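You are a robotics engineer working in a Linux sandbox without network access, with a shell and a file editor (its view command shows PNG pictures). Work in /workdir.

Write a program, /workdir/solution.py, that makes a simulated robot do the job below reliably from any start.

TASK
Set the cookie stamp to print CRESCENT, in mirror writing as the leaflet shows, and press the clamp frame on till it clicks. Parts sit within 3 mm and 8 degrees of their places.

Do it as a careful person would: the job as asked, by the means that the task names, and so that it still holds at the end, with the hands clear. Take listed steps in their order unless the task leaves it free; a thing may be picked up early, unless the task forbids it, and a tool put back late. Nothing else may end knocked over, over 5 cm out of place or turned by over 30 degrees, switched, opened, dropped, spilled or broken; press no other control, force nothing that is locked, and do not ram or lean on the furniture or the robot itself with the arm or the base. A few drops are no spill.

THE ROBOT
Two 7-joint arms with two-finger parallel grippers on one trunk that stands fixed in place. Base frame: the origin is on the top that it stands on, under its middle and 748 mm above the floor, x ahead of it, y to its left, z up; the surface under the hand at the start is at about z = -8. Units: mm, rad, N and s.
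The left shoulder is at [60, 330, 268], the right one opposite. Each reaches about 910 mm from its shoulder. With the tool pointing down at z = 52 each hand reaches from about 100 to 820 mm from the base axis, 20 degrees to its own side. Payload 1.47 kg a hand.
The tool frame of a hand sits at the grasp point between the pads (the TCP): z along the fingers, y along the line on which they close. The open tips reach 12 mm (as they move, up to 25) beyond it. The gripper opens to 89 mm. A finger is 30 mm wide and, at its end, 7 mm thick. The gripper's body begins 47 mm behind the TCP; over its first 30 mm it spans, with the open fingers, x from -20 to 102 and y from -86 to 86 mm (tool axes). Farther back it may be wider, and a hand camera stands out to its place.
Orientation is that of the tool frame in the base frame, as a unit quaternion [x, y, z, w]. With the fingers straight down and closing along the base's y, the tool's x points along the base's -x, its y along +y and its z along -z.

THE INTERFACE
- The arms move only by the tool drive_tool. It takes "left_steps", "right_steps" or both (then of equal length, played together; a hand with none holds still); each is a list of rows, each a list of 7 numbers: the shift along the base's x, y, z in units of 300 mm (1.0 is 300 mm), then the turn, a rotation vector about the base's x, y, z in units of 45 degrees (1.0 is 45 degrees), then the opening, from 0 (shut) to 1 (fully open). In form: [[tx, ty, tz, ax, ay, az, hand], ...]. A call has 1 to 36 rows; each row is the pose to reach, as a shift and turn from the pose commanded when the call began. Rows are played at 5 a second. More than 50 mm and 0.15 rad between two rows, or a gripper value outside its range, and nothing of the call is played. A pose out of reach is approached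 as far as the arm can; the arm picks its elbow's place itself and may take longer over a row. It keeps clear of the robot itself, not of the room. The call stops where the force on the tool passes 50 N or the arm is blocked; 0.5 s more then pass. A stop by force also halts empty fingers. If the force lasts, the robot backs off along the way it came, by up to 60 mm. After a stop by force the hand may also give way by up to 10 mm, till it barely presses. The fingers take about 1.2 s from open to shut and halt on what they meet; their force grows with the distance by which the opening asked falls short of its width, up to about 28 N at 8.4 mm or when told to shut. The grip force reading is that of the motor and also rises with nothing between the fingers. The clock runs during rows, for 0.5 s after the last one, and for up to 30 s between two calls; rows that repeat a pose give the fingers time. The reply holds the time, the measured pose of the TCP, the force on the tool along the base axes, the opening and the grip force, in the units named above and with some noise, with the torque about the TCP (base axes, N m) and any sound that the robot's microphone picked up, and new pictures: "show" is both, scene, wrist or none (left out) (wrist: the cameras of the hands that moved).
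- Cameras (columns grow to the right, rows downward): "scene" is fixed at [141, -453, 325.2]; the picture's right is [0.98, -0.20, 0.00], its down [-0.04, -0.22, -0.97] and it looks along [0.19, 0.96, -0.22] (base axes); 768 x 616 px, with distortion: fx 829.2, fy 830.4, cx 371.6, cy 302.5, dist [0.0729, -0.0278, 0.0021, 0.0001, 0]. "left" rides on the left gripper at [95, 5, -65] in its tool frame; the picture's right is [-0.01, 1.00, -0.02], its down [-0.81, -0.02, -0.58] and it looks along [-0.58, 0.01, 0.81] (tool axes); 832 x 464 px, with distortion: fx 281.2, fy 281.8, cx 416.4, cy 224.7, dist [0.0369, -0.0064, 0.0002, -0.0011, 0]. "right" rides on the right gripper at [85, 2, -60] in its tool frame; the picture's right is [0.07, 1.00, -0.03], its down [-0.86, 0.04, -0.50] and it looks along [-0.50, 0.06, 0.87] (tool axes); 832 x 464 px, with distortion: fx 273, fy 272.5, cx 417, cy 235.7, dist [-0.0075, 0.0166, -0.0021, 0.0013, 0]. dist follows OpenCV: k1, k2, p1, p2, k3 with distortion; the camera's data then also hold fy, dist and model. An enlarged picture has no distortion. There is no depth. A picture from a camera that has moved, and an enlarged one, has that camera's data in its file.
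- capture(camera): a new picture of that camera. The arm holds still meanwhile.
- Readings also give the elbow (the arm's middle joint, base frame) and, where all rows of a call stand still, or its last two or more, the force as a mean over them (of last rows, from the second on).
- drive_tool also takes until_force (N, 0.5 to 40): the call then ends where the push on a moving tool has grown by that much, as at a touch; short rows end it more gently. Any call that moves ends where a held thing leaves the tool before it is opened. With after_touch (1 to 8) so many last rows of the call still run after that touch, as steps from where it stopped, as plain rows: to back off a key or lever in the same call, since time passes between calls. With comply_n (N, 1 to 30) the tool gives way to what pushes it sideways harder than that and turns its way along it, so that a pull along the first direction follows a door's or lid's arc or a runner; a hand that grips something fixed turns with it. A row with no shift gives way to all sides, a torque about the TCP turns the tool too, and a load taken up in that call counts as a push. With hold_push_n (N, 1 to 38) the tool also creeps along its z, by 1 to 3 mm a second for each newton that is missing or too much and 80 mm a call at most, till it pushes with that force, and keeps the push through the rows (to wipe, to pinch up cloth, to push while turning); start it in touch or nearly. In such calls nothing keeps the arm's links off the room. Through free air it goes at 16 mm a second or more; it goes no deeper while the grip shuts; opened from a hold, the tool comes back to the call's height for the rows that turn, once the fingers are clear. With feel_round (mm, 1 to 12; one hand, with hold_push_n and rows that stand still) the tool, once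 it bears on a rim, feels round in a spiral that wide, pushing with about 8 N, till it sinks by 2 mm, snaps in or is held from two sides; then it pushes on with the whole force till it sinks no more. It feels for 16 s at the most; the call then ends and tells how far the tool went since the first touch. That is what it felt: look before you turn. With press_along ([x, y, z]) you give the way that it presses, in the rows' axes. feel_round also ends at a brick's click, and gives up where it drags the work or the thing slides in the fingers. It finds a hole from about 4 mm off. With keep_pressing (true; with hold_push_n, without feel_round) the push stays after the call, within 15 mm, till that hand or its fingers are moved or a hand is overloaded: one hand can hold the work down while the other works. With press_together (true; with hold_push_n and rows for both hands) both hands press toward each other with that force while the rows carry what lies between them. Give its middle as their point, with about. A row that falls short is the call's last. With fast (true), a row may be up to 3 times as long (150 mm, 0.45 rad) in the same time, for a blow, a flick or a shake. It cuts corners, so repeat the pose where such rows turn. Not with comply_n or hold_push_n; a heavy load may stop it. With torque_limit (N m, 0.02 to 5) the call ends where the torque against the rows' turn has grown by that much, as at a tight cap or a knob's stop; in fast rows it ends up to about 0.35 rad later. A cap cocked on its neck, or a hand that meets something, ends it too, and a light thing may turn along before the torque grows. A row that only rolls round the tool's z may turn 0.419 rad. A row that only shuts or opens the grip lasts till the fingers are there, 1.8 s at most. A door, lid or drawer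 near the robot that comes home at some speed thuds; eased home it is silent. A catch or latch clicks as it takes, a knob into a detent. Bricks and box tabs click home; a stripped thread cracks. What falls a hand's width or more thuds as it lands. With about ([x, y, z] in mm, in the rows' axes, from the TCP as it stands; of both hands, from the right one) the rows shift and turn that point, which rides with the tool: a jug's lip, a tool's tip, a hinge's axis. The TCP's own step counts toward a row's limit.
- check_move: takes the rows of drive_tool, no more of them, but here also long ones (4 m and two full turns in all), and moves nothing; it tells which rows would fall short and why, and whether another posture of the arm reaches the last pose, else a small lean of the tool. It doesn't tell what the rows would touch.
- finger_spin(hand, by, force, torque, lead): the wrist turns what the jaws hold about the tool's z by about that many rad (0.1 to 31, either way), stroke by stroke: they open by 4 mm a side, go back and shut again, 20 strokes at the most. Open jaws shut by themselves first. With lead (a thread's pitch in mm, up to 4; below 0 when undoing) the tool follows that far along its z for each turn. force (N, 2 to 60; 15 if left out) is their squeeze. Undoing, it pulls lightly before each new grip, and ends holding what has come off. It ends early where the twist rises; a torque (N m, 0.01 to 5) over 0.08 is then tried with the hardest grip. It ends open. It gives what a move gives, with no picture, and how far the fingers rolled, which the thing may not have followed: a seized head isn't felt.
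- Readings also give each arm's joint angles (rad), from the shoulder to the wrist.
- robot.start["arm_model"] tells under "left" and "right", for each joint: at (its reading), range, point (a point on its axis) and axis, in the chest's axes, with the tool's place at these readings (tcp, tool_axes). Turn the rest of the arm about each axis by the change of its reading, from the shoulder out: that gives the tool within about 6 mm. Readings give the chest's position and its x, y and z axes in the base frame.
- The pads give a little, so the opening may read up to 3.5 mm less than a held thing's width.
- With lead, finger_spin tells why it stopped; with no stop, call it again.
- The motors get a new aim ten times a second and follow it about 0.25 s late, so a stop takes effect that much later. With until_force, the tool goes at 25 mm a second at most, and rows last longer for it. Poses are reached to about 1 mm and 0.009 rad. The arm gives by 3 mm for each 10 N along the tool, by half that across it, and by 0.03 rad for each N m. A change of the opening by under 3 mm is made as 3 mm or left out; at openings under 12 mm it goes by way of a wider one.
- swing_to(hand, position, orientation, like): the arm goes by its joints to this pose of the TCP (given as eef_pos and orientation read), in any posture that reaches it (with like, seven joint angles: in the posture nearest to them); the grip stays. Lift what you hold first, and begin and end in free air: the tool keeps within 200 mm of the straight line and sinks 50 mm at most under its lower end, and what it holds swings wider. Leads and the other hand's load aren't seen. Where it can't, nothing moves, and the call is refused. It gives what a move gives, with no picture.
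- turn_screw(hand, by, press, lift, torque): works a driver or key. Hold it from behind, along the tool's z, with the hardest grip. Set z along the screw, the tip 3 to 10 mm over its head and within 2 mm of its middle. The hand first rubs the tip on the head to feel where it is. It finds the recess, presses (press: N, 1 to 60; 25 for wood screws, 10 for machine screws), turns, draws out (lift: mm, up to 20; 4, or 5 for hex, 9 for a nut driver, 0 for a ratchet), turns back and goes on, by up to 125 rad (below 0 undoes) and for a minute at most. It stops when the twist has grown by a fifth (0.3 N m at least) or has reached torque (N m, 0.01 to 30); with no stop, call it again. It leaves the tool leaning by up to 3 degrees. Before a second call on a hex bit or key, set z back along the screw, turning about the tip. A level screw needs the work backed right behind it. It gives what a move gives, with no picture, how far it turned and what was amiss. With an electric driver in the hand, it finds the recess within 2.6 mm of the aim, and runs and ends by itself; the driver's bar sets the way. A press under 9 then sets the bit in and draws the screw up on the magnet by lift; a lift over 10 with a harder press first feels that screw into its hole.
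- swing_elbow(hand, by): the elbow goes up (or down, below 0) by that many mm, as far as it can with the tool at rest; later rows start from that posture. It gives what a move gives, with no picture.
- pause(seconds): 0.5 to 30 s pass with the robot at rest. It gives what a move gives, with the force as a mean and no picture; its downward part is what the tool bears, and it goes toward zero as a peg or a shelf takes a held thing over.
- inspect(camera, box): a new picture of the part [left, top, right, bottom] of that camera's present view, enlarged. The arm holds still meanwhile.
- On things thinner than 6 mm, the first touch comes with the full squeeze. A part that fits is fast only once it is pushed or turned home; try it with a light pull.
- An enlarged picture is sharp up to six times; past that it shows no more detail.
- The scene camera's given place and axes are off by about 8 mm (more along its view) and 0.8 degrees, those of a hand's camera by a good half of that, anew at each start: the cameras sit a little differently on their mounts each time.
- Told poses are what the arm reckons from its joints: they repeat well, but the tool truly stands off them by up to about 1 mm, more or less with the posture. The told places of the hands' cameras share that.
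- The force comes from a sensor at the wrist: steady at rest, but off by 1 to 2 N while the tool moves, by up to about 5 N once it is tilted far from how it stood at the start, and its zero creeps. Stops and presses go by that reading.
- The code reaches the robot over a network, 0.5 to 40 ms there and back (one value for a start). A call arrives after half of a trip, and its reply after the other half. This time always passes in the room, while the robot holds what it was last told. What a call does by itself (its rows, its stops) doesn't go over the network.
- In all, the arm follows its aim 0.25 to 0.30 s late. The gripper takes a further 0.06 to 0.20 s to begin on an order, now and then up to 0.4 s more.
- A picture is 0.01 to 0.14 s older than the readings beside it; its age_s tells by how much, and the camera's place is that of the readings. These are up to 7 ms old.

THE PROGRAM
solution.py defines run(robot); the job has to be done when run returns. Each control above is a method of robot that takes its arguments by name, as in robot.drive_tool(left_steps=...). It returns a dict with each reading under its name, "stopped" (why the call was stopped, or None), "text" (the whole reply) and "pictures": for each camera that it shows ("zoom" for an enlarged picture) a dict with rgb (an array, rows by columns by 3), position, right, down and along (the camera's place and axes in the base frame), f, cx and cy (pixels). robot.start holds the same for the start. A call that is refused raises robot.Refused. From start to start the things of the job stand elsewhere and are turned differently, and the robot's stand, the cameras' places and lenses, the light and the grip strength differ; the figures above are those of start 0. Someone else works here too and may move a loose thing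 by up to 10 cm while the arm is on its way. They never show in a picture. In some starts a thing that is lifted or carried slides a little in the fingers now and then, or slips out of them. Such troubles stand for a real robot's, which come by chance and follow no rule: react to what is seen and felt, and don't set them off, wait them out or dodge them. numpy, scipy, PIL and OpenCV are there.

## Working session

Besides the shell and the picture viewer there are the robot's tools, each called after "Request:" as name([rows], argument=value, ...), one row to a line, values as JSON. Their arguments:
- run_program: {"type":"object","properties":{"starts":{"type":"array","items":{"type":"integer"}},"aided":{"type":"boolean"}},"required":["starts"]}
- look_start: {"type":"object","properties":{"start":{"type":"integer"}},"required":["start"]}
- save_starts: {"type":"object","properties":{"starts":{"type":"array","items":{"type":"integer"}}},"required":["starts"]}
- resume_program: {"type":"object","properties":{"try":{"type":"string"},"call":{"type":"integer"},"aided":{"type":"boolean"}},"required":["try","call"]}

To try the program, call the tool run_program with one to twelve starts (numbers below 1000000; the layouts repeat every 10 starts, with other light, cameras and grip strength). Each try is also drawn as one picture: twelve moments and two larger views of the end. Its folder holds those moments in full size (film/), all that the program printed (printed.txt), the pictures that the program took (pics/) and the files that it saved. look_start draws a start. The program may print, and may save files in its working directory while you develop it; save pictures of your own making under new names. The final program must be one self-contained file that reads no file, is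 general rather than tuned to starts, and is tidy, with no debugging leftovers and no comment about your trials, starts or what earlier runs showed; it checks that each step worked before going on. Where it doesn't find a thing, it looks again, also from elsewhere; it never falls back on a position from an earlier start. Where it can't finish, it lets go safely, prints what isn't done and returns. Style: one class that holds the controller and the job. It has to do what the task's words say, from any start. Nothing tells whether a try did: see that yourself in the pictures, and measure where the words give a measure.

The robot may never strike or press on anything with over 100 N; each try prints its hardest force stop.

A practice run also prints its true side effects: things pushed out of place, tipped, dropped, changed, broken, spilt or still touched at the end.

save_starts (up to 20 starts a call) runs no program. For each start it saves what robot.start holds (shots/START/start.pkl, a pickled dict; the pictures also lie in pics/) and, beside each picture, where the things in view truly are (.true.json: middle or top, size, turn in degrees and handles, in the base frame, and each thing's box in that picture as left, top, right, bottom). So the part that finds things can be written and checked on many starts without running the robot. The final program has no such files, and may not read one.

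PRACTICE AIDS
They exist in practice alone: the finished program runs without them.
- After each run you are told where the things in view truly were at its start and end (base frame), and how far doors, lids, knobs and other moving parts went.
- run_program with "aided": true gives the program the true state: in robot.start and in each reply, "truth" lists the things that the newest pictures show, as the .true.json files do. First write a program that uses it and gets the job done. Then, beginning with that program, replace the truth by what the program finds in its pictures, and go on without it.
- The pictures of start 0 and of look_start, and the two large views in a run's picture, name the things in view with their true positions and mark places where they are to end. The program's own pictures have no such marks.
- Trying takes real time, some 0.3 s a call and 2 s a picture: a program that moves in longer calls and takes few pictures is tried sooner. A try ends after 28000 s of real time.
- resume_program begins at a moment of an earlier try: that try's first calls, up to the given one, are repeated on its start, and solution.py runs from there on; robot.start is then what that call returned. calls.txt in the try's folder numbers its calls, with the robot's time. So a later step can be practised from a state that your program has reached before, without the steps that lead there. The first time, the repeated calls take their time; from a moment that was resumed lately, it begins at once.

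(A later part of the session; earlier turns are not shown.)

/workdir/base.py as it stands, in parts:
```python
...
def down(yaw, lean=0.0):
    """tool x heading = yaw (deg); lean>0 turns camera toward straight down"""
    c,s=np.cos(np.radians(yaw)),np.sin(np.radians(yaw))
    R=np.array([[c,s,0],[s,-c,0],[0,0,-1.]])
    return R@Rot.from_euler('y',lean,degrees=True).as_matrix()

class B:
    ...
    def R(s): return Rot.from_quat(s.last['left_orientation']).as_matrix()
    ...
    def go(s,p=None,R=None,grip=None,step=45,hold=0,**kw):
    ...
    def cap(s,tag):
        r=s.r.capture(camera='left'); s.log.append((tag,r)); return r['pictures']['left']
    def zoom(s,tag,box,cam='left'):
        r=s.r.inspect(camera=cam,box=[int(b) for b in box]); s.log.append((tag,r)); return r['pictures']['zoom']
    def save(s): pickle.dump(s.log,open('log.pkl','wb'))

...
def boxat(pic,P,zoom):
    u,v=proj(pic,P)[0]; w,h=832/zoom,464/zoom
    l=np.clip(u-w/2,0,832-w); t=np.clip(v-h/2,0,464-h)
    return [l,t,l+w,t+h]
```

```bash
cd /workdir; ls runs/002_start0 runs/002_start0/pics; tail -n +2 runs/002_start0/printed.txt | cut -c1-420 | grep -v ^right_ | head -40; cat runs/002_start0/calls.txt | cut -c1-100
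```

```text
runs/002_start0:
calls.txt
film
film.png
log.pkl
pics
printed.txt
solution.py

runs/002_start0/pics:
000_left.json
000_left.png
000_right.json
000_right.png
000_scene.json
000_scene.png
002_left.json
002_left.png
004_left.json
004_left.png
005_zoom.json
005_zoom.png
006_zoom.json
006_zoom.png
009_left.json
009_left.png
011_left.json
011_left.png
012_zoom.json
012_zoom.png
013_zoom.json
013_zoom.png
015_left.json
015_left.png
016_zoom.json
016_zoom.png
017_zoom.json
017_zoom.png
020_left.json
020_left.png
021_zoom.json
021_zoom.png
go [400 330 260] -> 1.5 [399.5, 329.9, 260.0] rerr [ 0.  0. -0.] F [-0.3, 0.0, 0.3] w 88.7 0.1 [-0.826, -0.62, 0.672, 2.374, 0.384, 1.297, 2.782] None
go [400 200 240] -> 3.5 [400.2, 201.1, 239.8] rerr [ 0.002 -0.    -0.   ] F [-0.7, 0.2, 0.1] w 88.7 0.0 [-0.874, -0.773, 0.988, 2.327, 0.641, 1.358, 2.936] None
go [330 300 200] -> 7.2 [330.3, 299.0, 200.9] rerr [ 0.     0.006 -0.003] F [-0.1, 0.0, 0.5] w 88.7 0.1 [-0.426, -0.782, 0.476, 2.702, 0.358, 1.18, 1.36] None
go [289 355 100] -> 8.4 [289.4, 354.6, 99.8] rerr [ 0.003 -0.    -0.001] F [-0.8, -0.1, 0.5] w 88.7 0.0 [-0.463, -0.738, 0.442, 3.012, 0.393, 0.859, 1.182] None
{'position': array([293.9, 449.5, 164.6]), 'right': array([ 0.9998, -0.013 ,  0.0189]), 'down': array([-0.0216, -0.8103,  0.5856]), 'along': array([ 0.0077, -0.5858, -0.8104]), 'f': 563.1, 'cx': 436.7, 'cy': 223.9, 'age_s': 0.105} (461, 832, 3)
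2.00 times; it has an f, cx and cy of its own
{'position': array([293.8, 449.5, 164.6]), 'right': array([ 0.9998, -0.0129,  0.0187]), 'down': array([-0.0214, -0.8103,  0.5855]), 'along': array([ 0.0076, -0.5857, -0.8105]), 'f': 1014.5, 'cx': 420.6, 'cy': 621.1, 'age_s': 0.125} (461, 832, 3)
go [300 355 110] -> 11.3 [299.8, 354.9, 110.1] rerr [-0.002  0.     0.008] F [-0.5, -0.1, 0.4] w 88.7 0.0 [-0.175, -0.668, 0.087, 2.978, 0.07, 0.833, -0.161] None
go [226 218  80] -> 12.7 [225.7, 219.0, 79.3] rerr [-0.004  0.004 -0.006] F [-0.3, -0.3, 0.3] w 88.7 0.1 [0.305, -0.857, 0.447, 3.136, 0.436, 0.86, 0.318] None
t: 12.7
left_eef_pos: [225.7, 219.0, 79.3]
left_orientation: [1.0, 0.003, 0.002, -0.002]
left_wrist_force: [-0.3, -0.3, 0.3]
left_moment: [0.04, -0.04, 0.01]
left_width: 88.7
left_grasp_force: 0.1
left_joint angles: [0.305, -0.857, 0.447, 3.136, 0.436, 0.86, 0.318]
left_elbow: [-129.2, 366.0, 496.0]
left joints allow a turn about the tool's z of: [4.363, -0.175]
chest position: [-0.2, 0.2, 268.1]
chest axes: [[1.0, 0.0, 0.0], [0.0, 1.0, 0.0], [0.0, 0.0, 1.0]]
[{'name': 'letter c block', 'centre': [340.0, 426.0, 9.0], 'size': [14.0, 19.0, 28.0], 'yaw': 95.0, 'tilt': 0, 'foot_top_z': [-4.0, 23.0]}, {'name': 'letter r block', 'centre': [355.0, 375.0, 9.0], 'size': [14.0, 19.0, 28.0], 'yaw': -104.0, 'tilt': 0, 'foot_top_z': [-4.0, 23.0]}, {'name': 'letter e block', 'centre': [374.0, 115.0, 9.0], 'size': [14.0, 19.0, 28.0], 'yaw': 75.0, 'tilt': 0, 'foot_top_z': [-4.0, 23.0]}, 
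1 1.5 s drive_tool
2 1.5 s capture
3 3.5 s drive_tool
4 3.5 s capture
5 3.5 s inspect
6 3.5 s inspect
7 7.2 s drive_tool
8 7.2 s capture
9 8.4 s drive_tool
10 8.4 s capture
11 8.4 s inspect
12 8.4 s inspect
13 11.3 s drive_tool
14 11.3 s capture
15 11.3 s inspect
16 11.4 s inspect
17 12.7 s drive_tool
18 12.7 s capture
19 12.7 s inspect
```

```bash
cd /workdir; cat > mont.py <<'E'
import sys,cv2,numpy as np,glob
def mont(ims,n,out,sc=1):
    ims=[cv2.resize(i,None,fx=sc,fy=sc,interpolation=cv2.INTER_AREA) if sc!=1 else i for i in ims]
    h=max(i.shape[0] for i in ims); w=max(i.shape[1] for i in ims)
    M=np.zeros((h*((len(ims)+n-1)//n),w*n,3),np.uint8)
    for k,i in enumerate(ims): M[k//n*h:k//n*h+i.shape[0],k%n*w:k%n*w+i.shape[1]]=i
    cv2.imwrite(out,M)
if __name__=='__main__':
    d=sys.argv[1]; n=int(sys.argv[2]); sc=float(sys.argv[3])
    mont([cv2.imread(sorted(glob.glob(f'{d}/pics/{int(k):03d}_*.png'))[0]) for k in sys.argv[4:]],n,'v/m.png',sc)
E
python3 mont.py runs/002_start0 2 1 4 5 11 12 13 16 17 21
```

```text
(no output)
```

View /workdir/v/m.png

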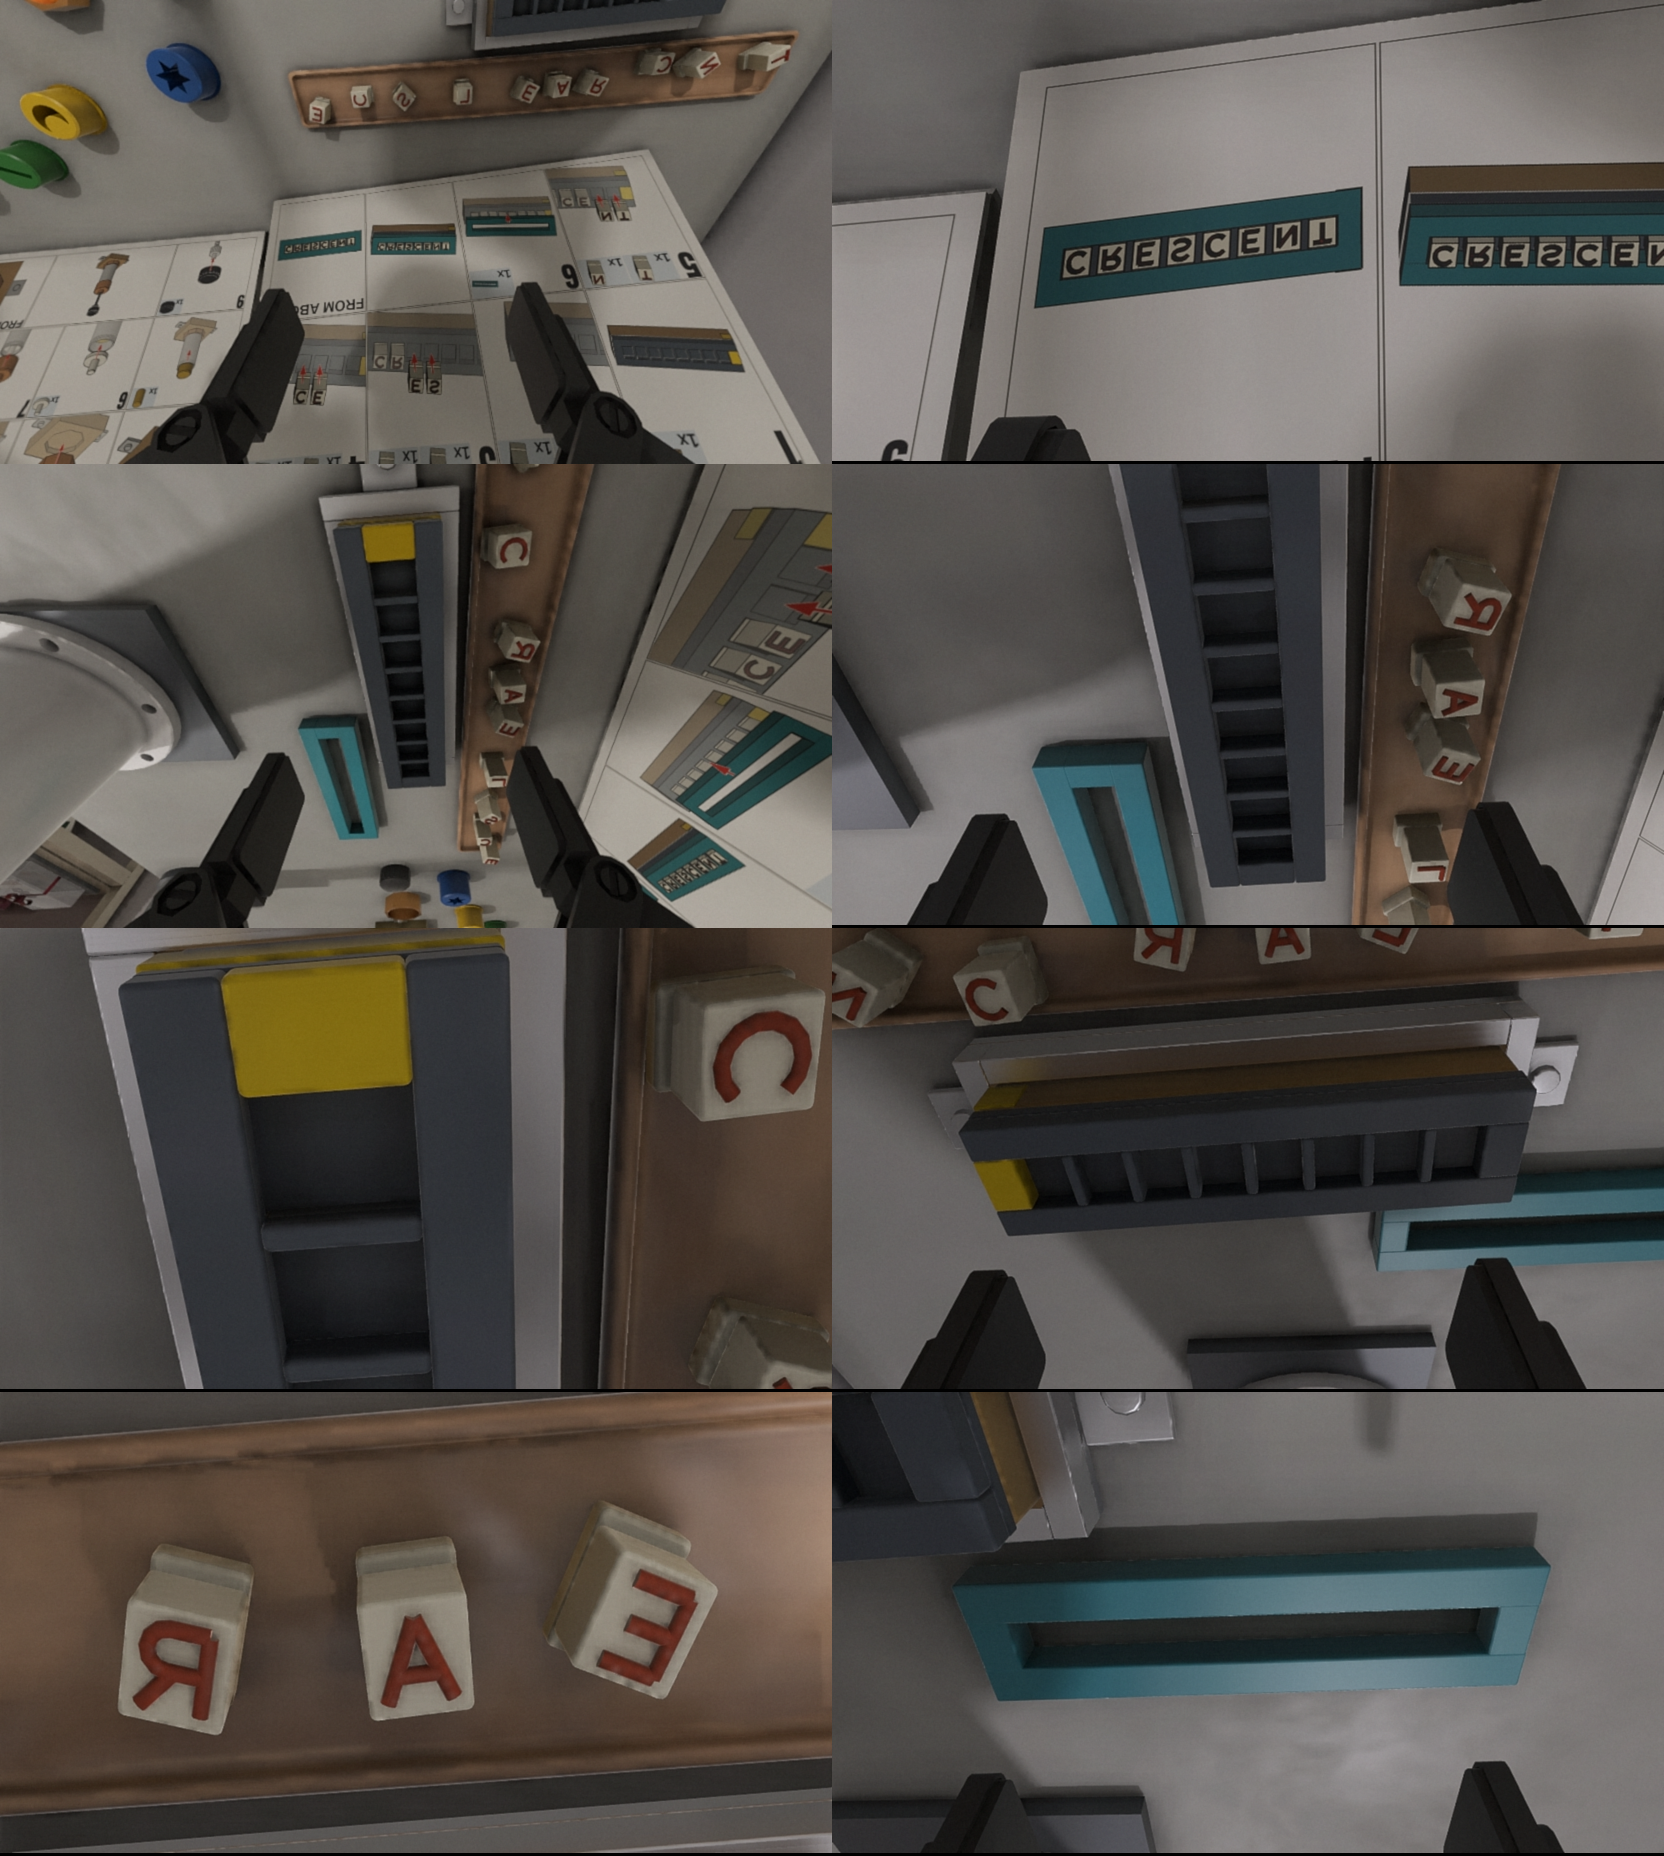

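```bash
cd /workdir; cat base.py > solution.py; cat >> solution.py <<'E'
def run(robot):
    b=B(robot)
    b.go([340,270,280],down(180,-20)); pic=b.cap('leaf')
    b.go([340,270,330],down(180,-20)); pic=b.cap('leaf')
    for P in ([550,370,170],[575,160,170],[490,360,60],[515,150,60]):
        b.zoom('l',boxat(pic,P,4))
    b.go([330,300,200],down(90))
    b.go([330,200,60],down(0)); pic=b.cap('a')
    b.zoom('l',boxat(pic,[362,198,10],4))
    b.zoom('f',boxat(pic,[226,218,0],3))
    b.go([310,255,30],down(180)); pic=b.cap('a')
    b.zoom('l',boxat(pic,[360,255,10],6))
    b.zoom('c',boxat(pic,[361,157,10],6))
    b.go([310,157,30],down(180)); pic=b.cap('a')
    b.zoom('c',boxat(pic,[361,157,10],6))
    b.go([290,200,50],down(180))
    b.go([290,220,50],down(90))
    b.go([290,220,50],down(0))
    b.go([290,220,50],down(-90));pic=b.cap('a')
    b.zoom('c',boxat(pic,[293,270,25],4))
    b.save()
E
```

```text
(no output)
```

```bash
cd /workdir; sed -i 's/b.go(\[310,255,30\],down(180)); pic/b.go([330,200,80],down(90)); b.go([330,200,80],down(180)); b.go([330,200,45],down(180)); pic/; s/b.go(\[310,157,30\]/b.go([320,157,45]/; s/b.go(\[290,200,50\]/b.go([290,200,70]/; s/220,50\]/220,65]/' solution.py; tail -22 solution.py
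```

```text
    return [l,t,l+w,t+h]
def run(robot):
    b=B(robot)
    b.go([340,270,280],down(180,-20)); pic=b.cap('leaf')
    b.go([340,270,330],down(180,-20)); pic=b.cap('leaf')
    for P in ([550,370,170],[575,160,170],[490,360,60],[515,150,60]):
        b.zoom('l',boxat(pic,P,4))
    b.go([330,300,200],down(90))
    b.go([330,200,60],down(0)); pic=b.cap('a')
    b.zoom('l',boxat(pic,[362,198,10],4))
    b.zoom('f',boxat(pic,[226,218,0],3))
    b.go([330,200,80],down(90)); b.go([330,200,80],down(180)); b.go([330,200,45],down(180)); pic=b.cap('a')
    b.zoom('l',boxat(pic,[360,255,10],6))
    b.zoom('c',boxat(pic,[361,157,10],6))
    b.go([320,157,45],down(180)); pic=b.cap('a')
    b.zoom('c',boxat(pic,[361,157,10],6))
    b.go([290,200,70],down(180))
    b.go([290,220,65],down(90))
    b.go([290,220,65],down(0))
    b.go([290,220,65],down(-90));pic=b.cap('a')
    b.zoom('c',boxat(pic,[293,270,25],4))
    b.save()
```

Request:
run_program(starts=[0], aided=true)

```text
start 0: the program ran to its end; ended at 26 s after 28 calls; force stops 0; side effects: none; picture: runs/003_start0/film.png
truly, at the start (base frame, mm): letter c block middle [340.0, 426.0, 9.0], turned 95.0 degrees; letter r block middle [355.0, 375.0, 9.0], turned -104.0 degrees; letter e block middle [374.0, 115.0, 9.0], turned 75.0 degrees; letter s block middle [362.0, 198.0, 9.0], turned 137.0 degrees; letter c block middle [361.0, 157.0, 9.0], turned 3.0 degrees; letter e block middle [359.0, 314.0, 9.0], turned -111.0 degrees; letter n block middle [343.0, 466.0, 9.0], turned 48.0 degrees; letter t block middle [339.0, 523.0, 9.0], turned 29.0 degrees; clamp frame middle [226.0, 218.0, -2.0], turned -89.0 degrees; letter a block middle [356.0, 343.0, 9.0], turned -84.0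 degrees; stamp block middle [289.0, 355.0, 17.0], turned -87.0 degrees; leaflet middle [555.0, 264.0, 131.0], turned -83.0 degrees; letter tray middle [357.0, 321.0, -4.0], turned -87.0 degrees; star die middle [343.0, -2.0, 6.0], turned -127.0 degrees; letter l block middle [360.0, 255.0, 9.0], turned 93.0 degrees; hand wheel middle [262.0, 21.0, 1.0], turned -46.0 degrees
truly, at the end (base frame, mm): letter c block middle [340.0, 426.0, 9.0], turned 95.0 degrees; letter r block middle [355.0, 375.0, 9.0], turned -104.0 degrees; letter e block middle [374.0, 115.0, 9.0], turned 75.0 degrees; letter s block middle [362.0, 198.0, 9.0], turned 137.0 degrees; letter c block middle [361.0, 157.0, 9.0], turned 3.0 degrees; letter e block middle [359.0, 314.0, 9.0], turned -111.0 degrees; letter n block middle [343.0, 466.0, 9.0], turned 48.0 degrees; letter t block middle [339.0, 523.0, 9.0], turned 29.0 degrees; clamp frame middle [226.0, 218.0, -2.0], turned -89.0 degrees; letter l block middle [360.0, 255.0, 9.0], turned 93.0 degrees; letter tray middle [357.0, 321.0, -4.0], turned -87.0 degrees; stamp block middle [289.0, 355.0, 17.0], turned -87.0 degrees; letter a block middle [356.0, 343.0, 9.0], turned -84.0 degrees; hand wheel middle [262.0, 21.0, 1.0], turned -46.0 degrees; star die middle [343.0, -2.0, 6.0], turned -127.0 degrees; leaflet middle [555.0, 264.0, 131.0], turned -83.0 degrees
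go [340 270 280] -> 1.9 [339.3, 270.0, 279.4] rerr [-0.003 -0.001  0.004] F [-0.2, 0.2, 0.7] w 88.7 0.1 [-0.571, -1.23, 0.56, 2.704, 0.644, 1.279, 2.78] None
go [340 270 330] -> 2.9 [340.3, 270.3, 331.2] rerr [ 0.001  0.001 -0.006] F [-0.6, 0.0, 0.0] w 88.7 0.1 [-0.613, -1.182, 0.489, 2.552, 0.571, 1.379, 2.798] None
go [330 300 200] -> 5.8 [329.9, 299.9, 198.7] rerr [ 0.003 -0.006  0.003] F [-0.5, 0.0, 0.5] w 88.7 0.0 [-0.265, -0.724, 0.335, 2.707, 0.244, 1.147, 1.456] None
go [330 200  60] -> 8.8 [329.9, 199.9, 60.3] rerr [0.002 0.    0.002] F [-0.3, 0.1, 0.3] w 88.7 0.0 [0.152, -0.237, 0.328, 2.845, 0.155, 0.527, 0.337] None
go [330 200  80] -> 11.7 [330.0, 199.9, 80.0] rerr [-0.001 -0.001 -0.006] F [-0.5, -0.2, 0.7] w 88.7 0.0 [-0.077, -0.342, 0.581, 2.819, 0.314, 0.639, 1.798] None
go [330 200  80] -> 14.7 [330.3, 200.4, 80.2] rerr [-0.004  0.     0.002] F [-0.6, 0.0, 0.4] w 88.7 0.1 [-0.543, -0.555, 1.093, 2.784, 0.724, 0.782, 3.058] None
go [330 200  45] -> 15.4 [330.0, 199.5, 45.6] rerr [-0.002 -0.004  0.006] F [-0.3, 0.0, 0.8] w 88.7 0.1 [-0.719, -0.468, 1.323, 2.793, 0.815, 0.644, 3.005] None
go [320 157  45] -> 16.2 [319.8, 157.0, 44.0] rerr [-0.004  0.006 -0.004] F [0.0, 0.4, 0.3] w 88.7 0.1 [-0.716, -0.59, 1.463, 2.74, 0.965, 0.728, 3.051] None
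go [290 200  70] -> 17.1 [290.2, 201.0, 70.4] rerr [ 0.006 -0.    -0.004] F [-0.4, 0.3, 0.3] w 88.7 0.1 [-0.478, -0.798, 1.157, 2.882, 0.97, 0.927, 2.962] None
go [290 220  65] -> 20.1 [290.2, 219.9, 65.0] rerr [-0.001 -0.001  0.003] F [-0.4, 0.2, 0.3] w 88.7 0.0 [-0.274, -0.579, 0.89, 2.946, 0.703, 0.719, 1.524] None
go [290 220  65] -> 23.0 [290.0, 219.8, 65.1] rerr [0.    0.    0.002] F [-0.6, -0.1, 0.7] w 88.7 0.1 [0.007, -0.471, 0.55, 2.974, 0.422, 0.621, 0.155] None
go [290 220  65] -> 25.9 [290.1, 219.8, 65.3] rerr [-0.     0.003  0.   ] F [-0.4, -0.1, 0.3] w 88.7 0.1 [0.267, -0.433, 0.227, 2.988, 0.173, 0.583, -1.241] None
```

```bash
cd /workdir; python3 - <<'E'
import pickle,cv2
from mont import mont
L=pickle.load(open('runs/003_start0/log.pkl','rb'))
ims=[r['pictures']['zoom']['rgb'][...,::-1] for t,r in L if 'zoom' in r['pictures']]
ims[:4]=[i[::-1,::-1] for i in ims[:4]]
mont(ims,2,'v/m.png',0.85)
E
```

```text
(no output)
```

View /workdir/v/m.png

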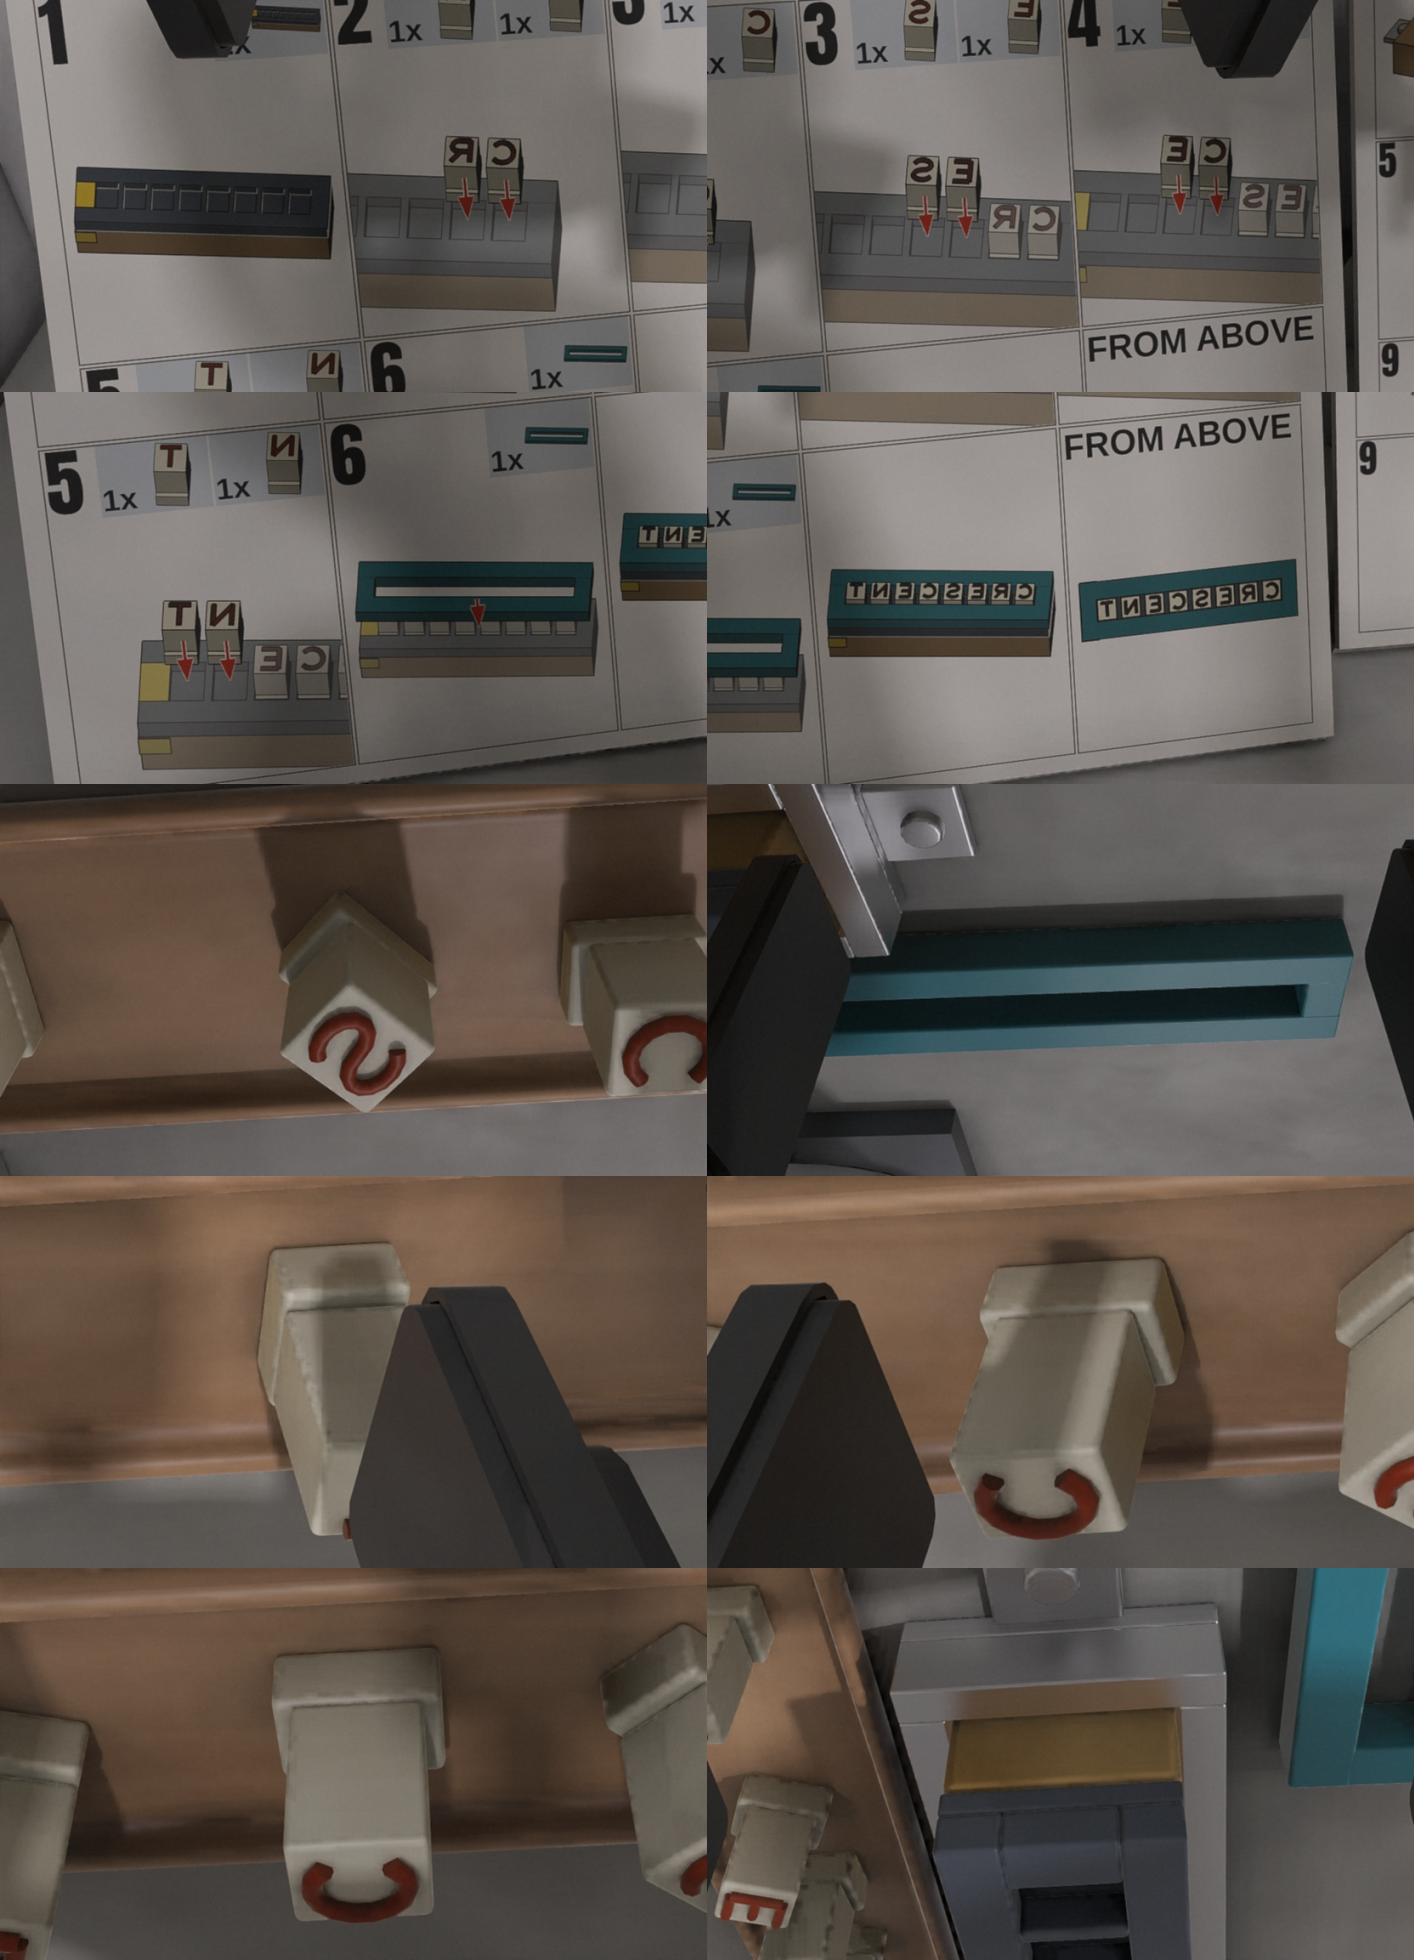

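```bash
cd /workdir; cat base.py > solution.py; cat >> solution.py <<'E'
def run(robot):
    b=B(robot)
    b.go([330,300,260],down(90))
    b.go([290,300,90],down(90))
    def rel(d,n=1,hold=0,**kw):
        rows=[[*(np.array(d)*k/n/300),0,0,0,1] for k in range(1,n+1)]; rows+=rows[-1:]*hold
        p0=b.p
        b.last=robot.drive_tool(left_steps=[[float(x) for x in r] for r in rows],**kw)
        print(d,n,hold,kw,b.p,np.round(b.p-p0-d,1),np.round(Rot.from_matrix(down(90)@b.R.T).as_rotvec()*1000))
    rel([0,0,0]);rel([0,0,0],hold=4)
    for i in range(4): rel([0.3,0,0])
    for i in range(3): rel([-0.3,0,0])
    for i in range(4): rel([0,0.3,0])
    for i in range(3): rel([0,-0.3,0])
    for i in range(3): rel([0,0,-2])
    rel([0,0,-8],4,until_force=5)
    rel([0,0,8],1)
    rel([0,0,-8],8)
    rel([0,0,20],1)
    rel([0,0,-20],1)
    rel([0,0,0],hold=4)
    for yaw in (90,-80):
      for x in (240,220,200,180,160):
        rows=b.rows([x,350,55],down(yaw))
        print(yaw,x,robot.check_move(left_steps=[[float(x) for x in r] for r in rows])['text'][:400])
    print(robot.check_move(left_steps=[[float(x) for x in r] for r in rows]))
E
```

```text
(no output)
```

Request:
run_program(starts=[4], aided=true)

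```text
start 4: the program ran to its end; ended at 28 s after 38 calls; force stops 0; side effects: none; picture: runs/004_start4/film.png
truly, at the start (base frame, mm): letter c block middle [311.0, 353.0, 7.0], turned 157.0 degrees; letter r block middle [347.0, 203.0, 7.0], turned -60.0 degrees; letter e block middle [280.0, 482.0, 7.0], turned -92.0 degrees; letter s block middle [346.0, 264.0, 7.0], turned -79.0 degrees; letter c block middle [280.0, 547.0, 7.0], turned 12.0 degrees; letter e block middle [324.0, 224.0, 7.0], turned 120.0 degrees; letter n block middle [292.0, 437.0, 7.0], turned -91.0 degrees; letter t block middle [264.0, 582.0, 7.0], turned 146.0 degrees; clamp frame middle [144.0, 148.0, -4.0], turned -102.0 degrees; leaflet middle [473.0, 436.0, 122.0], turned -80.0 degrees; star die middle [365.0, 50.0, 5.0], turned -113.0 degrees; crescent die middle [334.0, -26.0, 5.0], turned -54.0 degrees; hand wheel middle [284.0, 97.0, 0.0], turned -112.0 degrees; letter a block middle [306.0, 407.0, 7.0], turned -77.0 degrees; ribbon die middle [413.0, -121.0, 5.0], turned -58.0 degrees; nose collar middle [250.0, -56.0, 0.0], turned -84.0 degrees
truly, at the end (base frame, mm): letter c block middle [311.0, 353.0, 7.0], turned 157.0 degrees; letter r block middle [347.0, 203.0, 7.0], turned -60.0 degrees; letter e block middle [280.0, 482.0, 7.0], turned -92.0 degrees; letter s block middle [346.0, 264.0, 7.0], turned -79.0 degrees; letter c block middle [280.0, 547.0, 7.0], turned 12.0 degrees; letter e block middle [324.0, 224.0, 7.0], turned 120.0 degrees; letter n block middle [292.0, 437.0, 7.0], turned -91.0 degrees; letter t block middle [264.0, 582.0, 7.0], turned 146.0 degrees; clamp frame middle [144.0, 148.0, -4.0], turned -102.0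 degrees; letter l block middle [321.0, 321.0, 7.0], turned 100.0 degrees; letter tray middle [310.0, 386.0, -5.0], turned -80.0 degrees; letter a block middle [306.0, 407.0, 7.0], turned -77.0 degrees; stamp block middle [225.0, 417.0, 13.0], turned -79.0 degrees; hand wheel middle [284.0, 97.0, 0.0], turned -112.0 degrees; leaflet middle [473.0, 436.0, 122.0], turned -80.0 degrees; star die middle [365.0, 50.0, 5.0], turned -113.0 degrees
ure reaches the last pose from here)', 'left hand would fall short': 'row 13, 14, 15, 16, 17, 18, 19, 20, 21, 22 (row 13: joint 2, 4 at its end (1 is at the shoulder); short by 8.0 mm and 0.14 rad; no clear posture reaches the last pose from here)', 'truth': [{'name': 'letter c block', 'centre': [311.0, 353.0, 7.0], 'size': [12.0, 17.0, 24.0], 'yaw': 157.0, 'tilt': 0, 'foot_top_z': [-5.0, 19.0]}, {'name': 'letter r block', 'centre': [347.0, 203.0, 7.0], 'size': [12.0, 17.0, 24.0], 'yaw': -60.0, 'tilt': 0, 'foot_top_z': [-5.0, 19.0]}, {'name': 'letter e block', 'centre': [280.0, 482.0, 7.0], 'size': [12.0, 17.0, 24.0], 'yaw': -92.0, 'tilt': 0, 'foot_top_z': [-5.0, 19.0]}, {'name': 'letter s block', 'centre': [346.0, 264.0, 7.0], 'size': [12.0, 17.0, 24.0], 'yaw': -79.0, 'tilt': 0, 'foot_top_z': [-5.0, 19.0]}, {'name': 'letter c block', 'centre': [280.0, 547.0, 7.0], 'size': [12.0, 17.0, 24.0], 'yaw': 12.0, 'tilt': 0, 'foot_top_z': [-5.0, 19.0]}, {'name': 'letter e block', 'centre': [324.0, 224.0, 7.0], 'size': [12.0, 17.0, 24.0], 'yaw': 120.0, 'tilt': 0, 'foot_top_z': [-5.0, 19.0]}, {'name': 'letter n block', 'centre': [292.0, 437.0, 7.0], 'size': [12.0, 17.0, 24.0], 'yaw': -91.0, 'tilt': 0, 'foot_top_z': [-5.0, 19.0]}, {'name': 'letter t block', 'centre': [264.0, 582.0, 7.0], 'size': [12.0, 17.0, 24.0], 'yaw': 146.0, 'tilt': 0, 'foot_top_z':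 [-5.0, 19.0]}, {'name': 'clamp frame', 'centre': [144.0, 148.0, -4.0], 'size': [147.0, 38.0, 11.0], 'yaw': -102.0, 'tilt': 0, 'foot_top_z': [-9.0, 2.0]}, {'name': 'letter l block', 'centre': [321.0, 321.0, 7.0], 'size': [12.0, 17.0, 24.0], 'yaw': 100.0, 'tilt': 0, 'foot_top_z': [-5.0, 19.0]}, {'name': 'letter tray', 'centre': [310.0, 386.0, -5.0], 'size': [456.0, 57.0, 9.0], 'yaw': -80.0, 'tilt': 0, 'foot_top_z': [-9.0, 0.0]}, {'name': 'letter a block', 'centre': [306.0, 407.0, 7.0], 'size': [12.0, 17.0, 24.0], 'yaw': -77.0, 'tilt': 0, 'foot_top_z': [-5.0, 19.0]}, {'name': 'stamp block', 'centre': [225.0, 417.0, 13.0], 'size': [147.0, 38.0, 35.0], 'yaw': -79.0, 'tilt': 0, 'foot_top_z': [-5.0, 30.0]}, {'name': 'hand wheel', 'centre': [284.0, 97.0, 0.0], 'size': [41.0, 41.0, 19.0], 'yaw': -112.0, 'tilt': 0, 'foot_top_z': [-9.0, 10.0]}, {'name': 'leaflet', 'centre': [473.0, 436.0, 122.0], 'size': [416.0, 191.0, 263.0], 'yaw': -80.0, 'tilt': 0, 'foot_top_z': [-9.0, 254.0]}, {'name': 'star die', 'centre': [365.0, 50.0, 5.0], 'size': [52.0, 52.0, 28.0], 'yaw': -113.0, 'tilt': 0, 'foot_top_z': [-9.0, 19.0]}], 'pictures': {}}
```

```bash
cd /workdir; head -n -1 runs/004_start4/printed.txt | cut -c1-260
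```

```text
go [330 300 260] -> 3.0 [330.3, 299.8, 260.1] rerr [-0.001 -0.001  0.006] F [0.0, 0.5, -0.2] w 88.7 0.2 [-0.332, -0.773, 0.34, 2.553, 0.241, 1.34, 1.426] None
go [290 300  90] -> 4.4 [289.6, 300.4, 89.9] rerr [ 0.004 -0.001 -0.006] F [0.0, 0.0, 0.3] w 88.7 0.1 [-0.234, -0.696, 0.461, 3.021, 0.41, 0.806, 1.414] None
[0, 0, 0] 1 0 {} [289.5 300.4  90.1] [-0.1  0.   0.2] [ 3. -0. -7.]
[0, 0, 0] 1 4 {} [289.5 300.3  90.1] [ 0.  -0.1  0. ] [ 3. -0. -7.]
[0.3, 0, 0] 1 0 {} [290.  299.8  89.9] [ 0.2 -0.5 -0.2] [ 4. -1. -7.]
[0.3, 0, 0] 1 0 {} [290.1 299.8  90. ] [-0.2  0.   0.1] [ 3. -0. -7.]
[0.3, 0, 0] 1 0 {} [290.1 299.8  89.9] [-0.3  0.  -0.1] [ 3. -0. -7.]
[0.3, 0, 0] 1 0 {} [291.5 300.1  90. ] [1.1 0.3 0.1] [ 4. -1. -6.]
[-0.3, 0, 0] 1 0 {} [290.2 299.9  90.3] [-1.  -0.2  0.3] [ 3. -0. -7.]
[-0.3, 0, 0] 1 0 {} [290.2 299.9  90.2] [ 0.3  0.  -0.1] [ 3. -0. -7.]
[-0.3, 0, 0] 1 0 {} [290.2 299.9  90.2] [0.3 0.  0. ] [ 3. -0. -7.]
[0, 0.3, 0] 1 0 {} [290.2 299.9  90.2] [ 0.  -0.3  0. ] [ 3. -0. -6.]
[0, 0.3, 0] 1 0 {} [290.2 299.9  90.2] [ 0.  -0.3  0. ] [ 3. -0. -7.]
[0, 0.3, 0] 1 0 {} [290.  301.3  89.8] [-0.2  1.1 -0.4] [ 6. -0. -7.]
[0, 0.3, 0] 1 0 {} [290.  301.2  89.8] [ 0.  -0.4  0. ] [ 3. -0. -6.]
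[0, -0.3, 0] 1 0 {} [290.  301.2  89.8] [0.  0.3 0. ] [ 3. -0. -6.]
[0, -0.3, 0] 1 0 {} [290.  301.2  89.8] [0.  0.3 0. ] [ 3. -0. -6.]
[0, -0.3, 0] 1 0 {} [290.3 300.1  89.9] [ 0.3 -0.8  0.1] [ 3. -0. -6.]
[0, 0, -2] 1 0 {} [290.4 299.9  87.9] [ 0.1 -0.2  0. ] [ 3. -0. -6.]
[0, 0, -2] 1 0 {} [289.8 300.4  85.6] [-0.6  0.5 -0.3] [ 3. -0. -6.]
[0, 0, -2] 1 0 {} [289.8 300.4  84.5] [0.  0.  0.9] [ 4. -1. -6.]
[0, 0, -8] 4 0 {'until_force': 5} [289.9 300.6  75.9] [ 0.1  0.2 -0.6] [ 3. -3. -7.]
[0, 0, 8] 1 0 {} [289.7 300.6  84.2] [-0.2  0.   0.3] [ 3. -0. -6.]
[0, 0, -8] 8 0 {} [289.9 300.6  75.4] [ 0.2  0.  -0.8] [ 4. -1. -7.]
[0, 0, 20] 1 0 {} [289.7 300.2  95.6] [-0.2 -0.4  0.2] [ 3. -0. -7.]
[0, 0, -20] 1 0 {} [289.6 300.5  76.1] [-0.1  0.3  0.5] [ 4. -1. -7.]
[0, 0, 0] 1 4 {} [289.6 300.4  76.2] [ 0.  -0.1  0.1] [ 3. -0. -7.]
90 240 every row is in reach
90 220 left hand would fall short: row 2 (row 2: joint 2, 4 at its end (1 is at the shoulder); short by 6.0 mm and 0.0 rad; another posture of the arm reaches the last pose)
90 200 left hand would fall short: row 3 (row 3: joint 4 at its end (1 is at the shoulder); short by 31.0 mm and 0.0 rad; no clear posture reaches the last pose from here; it does with the tool turned by [0.0, 0.262, 0.0] rad about the base axes)
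90 180 left hand would fall short: row 2, 3 (row 2: joint 2, 4 at its end (1 is at the shoulder); short by 7.0 mm and 0.0 rad; no clear posture reaches the last pose from here)
90 160 left hand would fall short: row 3, 4 (row 3: joint 2, 4 at its end (1 is at the shoulder); short by 32.0 mm and 0.0 rad; no clear posture reaches the last pose from here)
-80 240 every row is in reach
-80 220 left hand would fall short: row 22 (row 22: joint 2, 4 at its end (1 is at the shoulder); short by 4.0 mm and 0.07 rad; another posture of the arm reaches the last pose)
-80 200 left hand would fall short: row 18, 19, 20, 21, 22 (row 18: joint 2, 4 at its end (1 is at the shoulder); short by 7.0 mm and 0.14 rad; no clear posture reaches the last pose from here; it does with the tool turned by [-0.436, 0.297, 0.0] rad about the
-80 180 left hand would fall short: row 15, 16, 17, 18, 19, 20, 21, 22 (row 15: joint 2, 4 at its end (1 is at the shoulder); short by 7.0 mm and 0.14 rad; no clear posture reaches the last pose from here)
-80 160 left hand would fall short: row 13, 14, 15, 16, 17, 18, 19, 20, 21, 22 (row 13: joint 2, 4 at its end (1 is at the shoulder); short by 8.0 mm and 0.14 rad; no clear posture reaches the last pose from here)
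```

```bash
cd /workdir; cat base.py > solution.py; cat >> solution.py <<'E'
def run(robot):
    b=B(robot)
    b.go([330,300,260],down(90))
    b.go([290,300,100],down(90))
    cmd=np.zeros(6); out=[]
    def rel(tag,d,n=1,hold=0,**kw):
        d=np.r_[d,np.zeros(6-len(d))]
        rows=[[*(d[:3]*k/n/300),*(d[3:]*k/n/(np.pi/4)),1] for k in range(1,n+1)]; rows+=rows[-1:]*hold
        cmd[:]+=d
        b.last=robot.drive_tool(left_steps=[[float(x) for x in r] for r in rows],**kw)
        out.append((tag,cmd.copy(),b.p-[290,300,100],Rot.from_matrix(b.R@down(90).T).as_rotvec()*1000,b.last['left_joint angles']))
    for i in range(30): rel('x+',[0.1,0,0])
    for i in range(30): rel('x-',[-0.1,0,0])
    for i in range(12):
        rel('up',[0,0,5]); rel('back',[0,0,-5])
    for i in range(30): rel('z-',[0,0,-0.5])
    for i in range(20): rel('rz',[0,0,0,0,0,0.002])
    for i in range(20): rel('rz-',[0,0,0,0,0,-0.002])
    for i in range(8):
        rel('rup',[0,0,0,0,0,0.05]); rel('rback',[0,0,0,0,0,-0.05])
    pickle.dump(out,open('out.pkl','wb'))
    for P in ([260,359,90],[236,359,60],[225,417,60],[214,475,60],[264,540,90]):
        b.go(P,down(90)); print(b.last['left_elbow'])
        robot.pause(seconds=15)
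E
```

```text
(no output)
```

Request:
run_program(starts=[4], aided=true)

```text
start 4: the program ran to its end; ended at 222 s after 182 calls; force stops 0; side effects: none; picture: runs/005_start4/film.png
truly, at the start (base frame, mm): letter c block middle [311.0, 353.0, 7.0], turned 157.0 degrees; letter r block middle [347.0, 203.0, 7.0], turned -60.0 degrees; letter e block middle [280.0, 482.0, 7.0], turned -92.0 degrees; letter s block middle [346.0, 264.0, 7.0], turned -79.0 degrees; letter c block middle [280.0, 547.0, 7.0], turned 12.0 degrees; letter e block middle [324.0, 224.0, 7.0], turned 120.0 degrees; letter n block middle [292.0, 437.0, 7.0], turned -91.0 degrees; letter t block middle [264.0, 582.0, 7.0], turned 146.0 degrees; clamp frame middle [144.0, 148.0, -4.0], turned -102.0 degrees; leaflet middle [473.0, 436.0, 122.0], turned -80.0 degrees; star die middle [365.0, 50.0, 5.0], turned -113.0 degrees; crescent die middle [334.0, -26.0, 5.0], turned -54.0 degrees; hand wheel middle [284.0, 97.0, 0.0], turned -112.0 degrees; letter a block middle [306.0, 407.0, 7.0], turned -77.0 degrees; ribbon die middle [413.0, -121.0, 5.0], turned -58.0 degrees; nose collar middle [250.0, -56.0, 0.0], turned -84.0 degrees
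truly, at the end (base frame, mm): letter c block middle [311.0, 353.0, 7.0], turned 157.0 degrees; letter r block middle [347.0, 203.0, 7.0], turned -60.0 degrees; letter e block middle [280.0, 482.0, 7.0], turned -92.0 degrees; letter s block middle [346.0, 264.0, 7.0], turned -79.0 degrees; letter c block middle [280.0, 547.0, 7.0], turned 12.0 degrees; letter e block middle [324.0, 224.0, 7.0], turned 120.0 degrees; letter n block middle [292.0, 437.0, 7.0], turned -91.0 degrees; letter t block middle [264.0, 582.0, 7.0], turned 146.0 degrees; clamp frame middle [144.0, 148.0, -4.0], turned -102.0 degrees; stamp block middle [225.0, 417.0, 13.0], turned -79.0 degrees; letter a block middle [306.0, 407.0, 7.0], turned -77.0 degrees; letter tray middle [310.0, 386.0, -5.0], turned -80.0 degrees; letter l block middle [321.0, 321.0, 7.0], turned 100.0 degrees; leaflet middle [473.0, 436.0, 122.0], turned -80.0 degrees; star die middle [365.0, 50.0, 5.0], turned -113.0 degrees; crescent die middle [334.0, -26.0, 5.0], turned -54.0 degrees
go [330 300 260] -> 3.0 [330.3, 299.8, 260.1] rerr [-0.001 -0.001  0.006] F [0.0, 0.5, -0.2] w 88.7 0.2 [-0.332, -0.773, 0.34, 2.553, 0.241, 1.34, 1.426] None
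go [290 300 100] -> 4.4 [289.7, 300.2, 100.3] rerr [ 0.003 -0.    -0.007] F [-0.2, -0.1, 0.3] w 88.7 0.1 [-0.234, -0.737, 0.449, 3.009, 0.4, 0.86, 1.415] None
go [260 359  90] -> 138.1 [259.5, 359.1, 90.0] rerr [0.007 0.004 0.003] F [-0.1, 0.1, 0.2] w 88.7 0.1 [-0.351, -0.867, 0.291, 3.122, 0.298, 0.885, 1.218] None
[-114.0, 250.0, 496.0]
go [236 359  60] -> 155.6 [236.9, 358.9, 59.9] rerr [-0.004 -0.001  0.003] F [-0.1, -0.1, 0.1] w 88.7 0.0 [0.485, -1.23, -1.072, 3.159, -1.08, 1.223, 2.072] None
[-154.9, 496.1, 390.2]
go [225 417  60] -> 172.4 [224.5, 417.0, 60.2] rerr [-0.001 -0.001 -0.003] F [0.0, -0.1, 0.1] w 88.7 0.0 [0.258, -1.292, -1.159, 3.124, -1.155, 1.3, 1.817] None
[-194.1, 447.1, 368.9]
go [214 475  60] -> 188.9 [213.3, 475.2, 59.6] rerr [-0.    -0.003 -0.003] F [0.2, -0.2, 0.1] w 88.7 0.0 [0.169, -1.281, -1.26, 3.026, -1.229, 1.319, 1.632] None
[-204.2, 426.1, 366.9]
go [264 540  90] -> 206.3 [240.8, 508.5, 75.2] rerr [ 0.004 -0.007 -0.003] F [0.2, -0.2, 0.1] w 88.7 0.0 [0.316, -1.126, -1.251, 2.875, -1.143, 1.23, 1.62] stopped in row 2 (left hand): the arm was blocked (forearm on something outside); the commanded pose is now the measured one
[-169.0, 457.0, 409.0]
```

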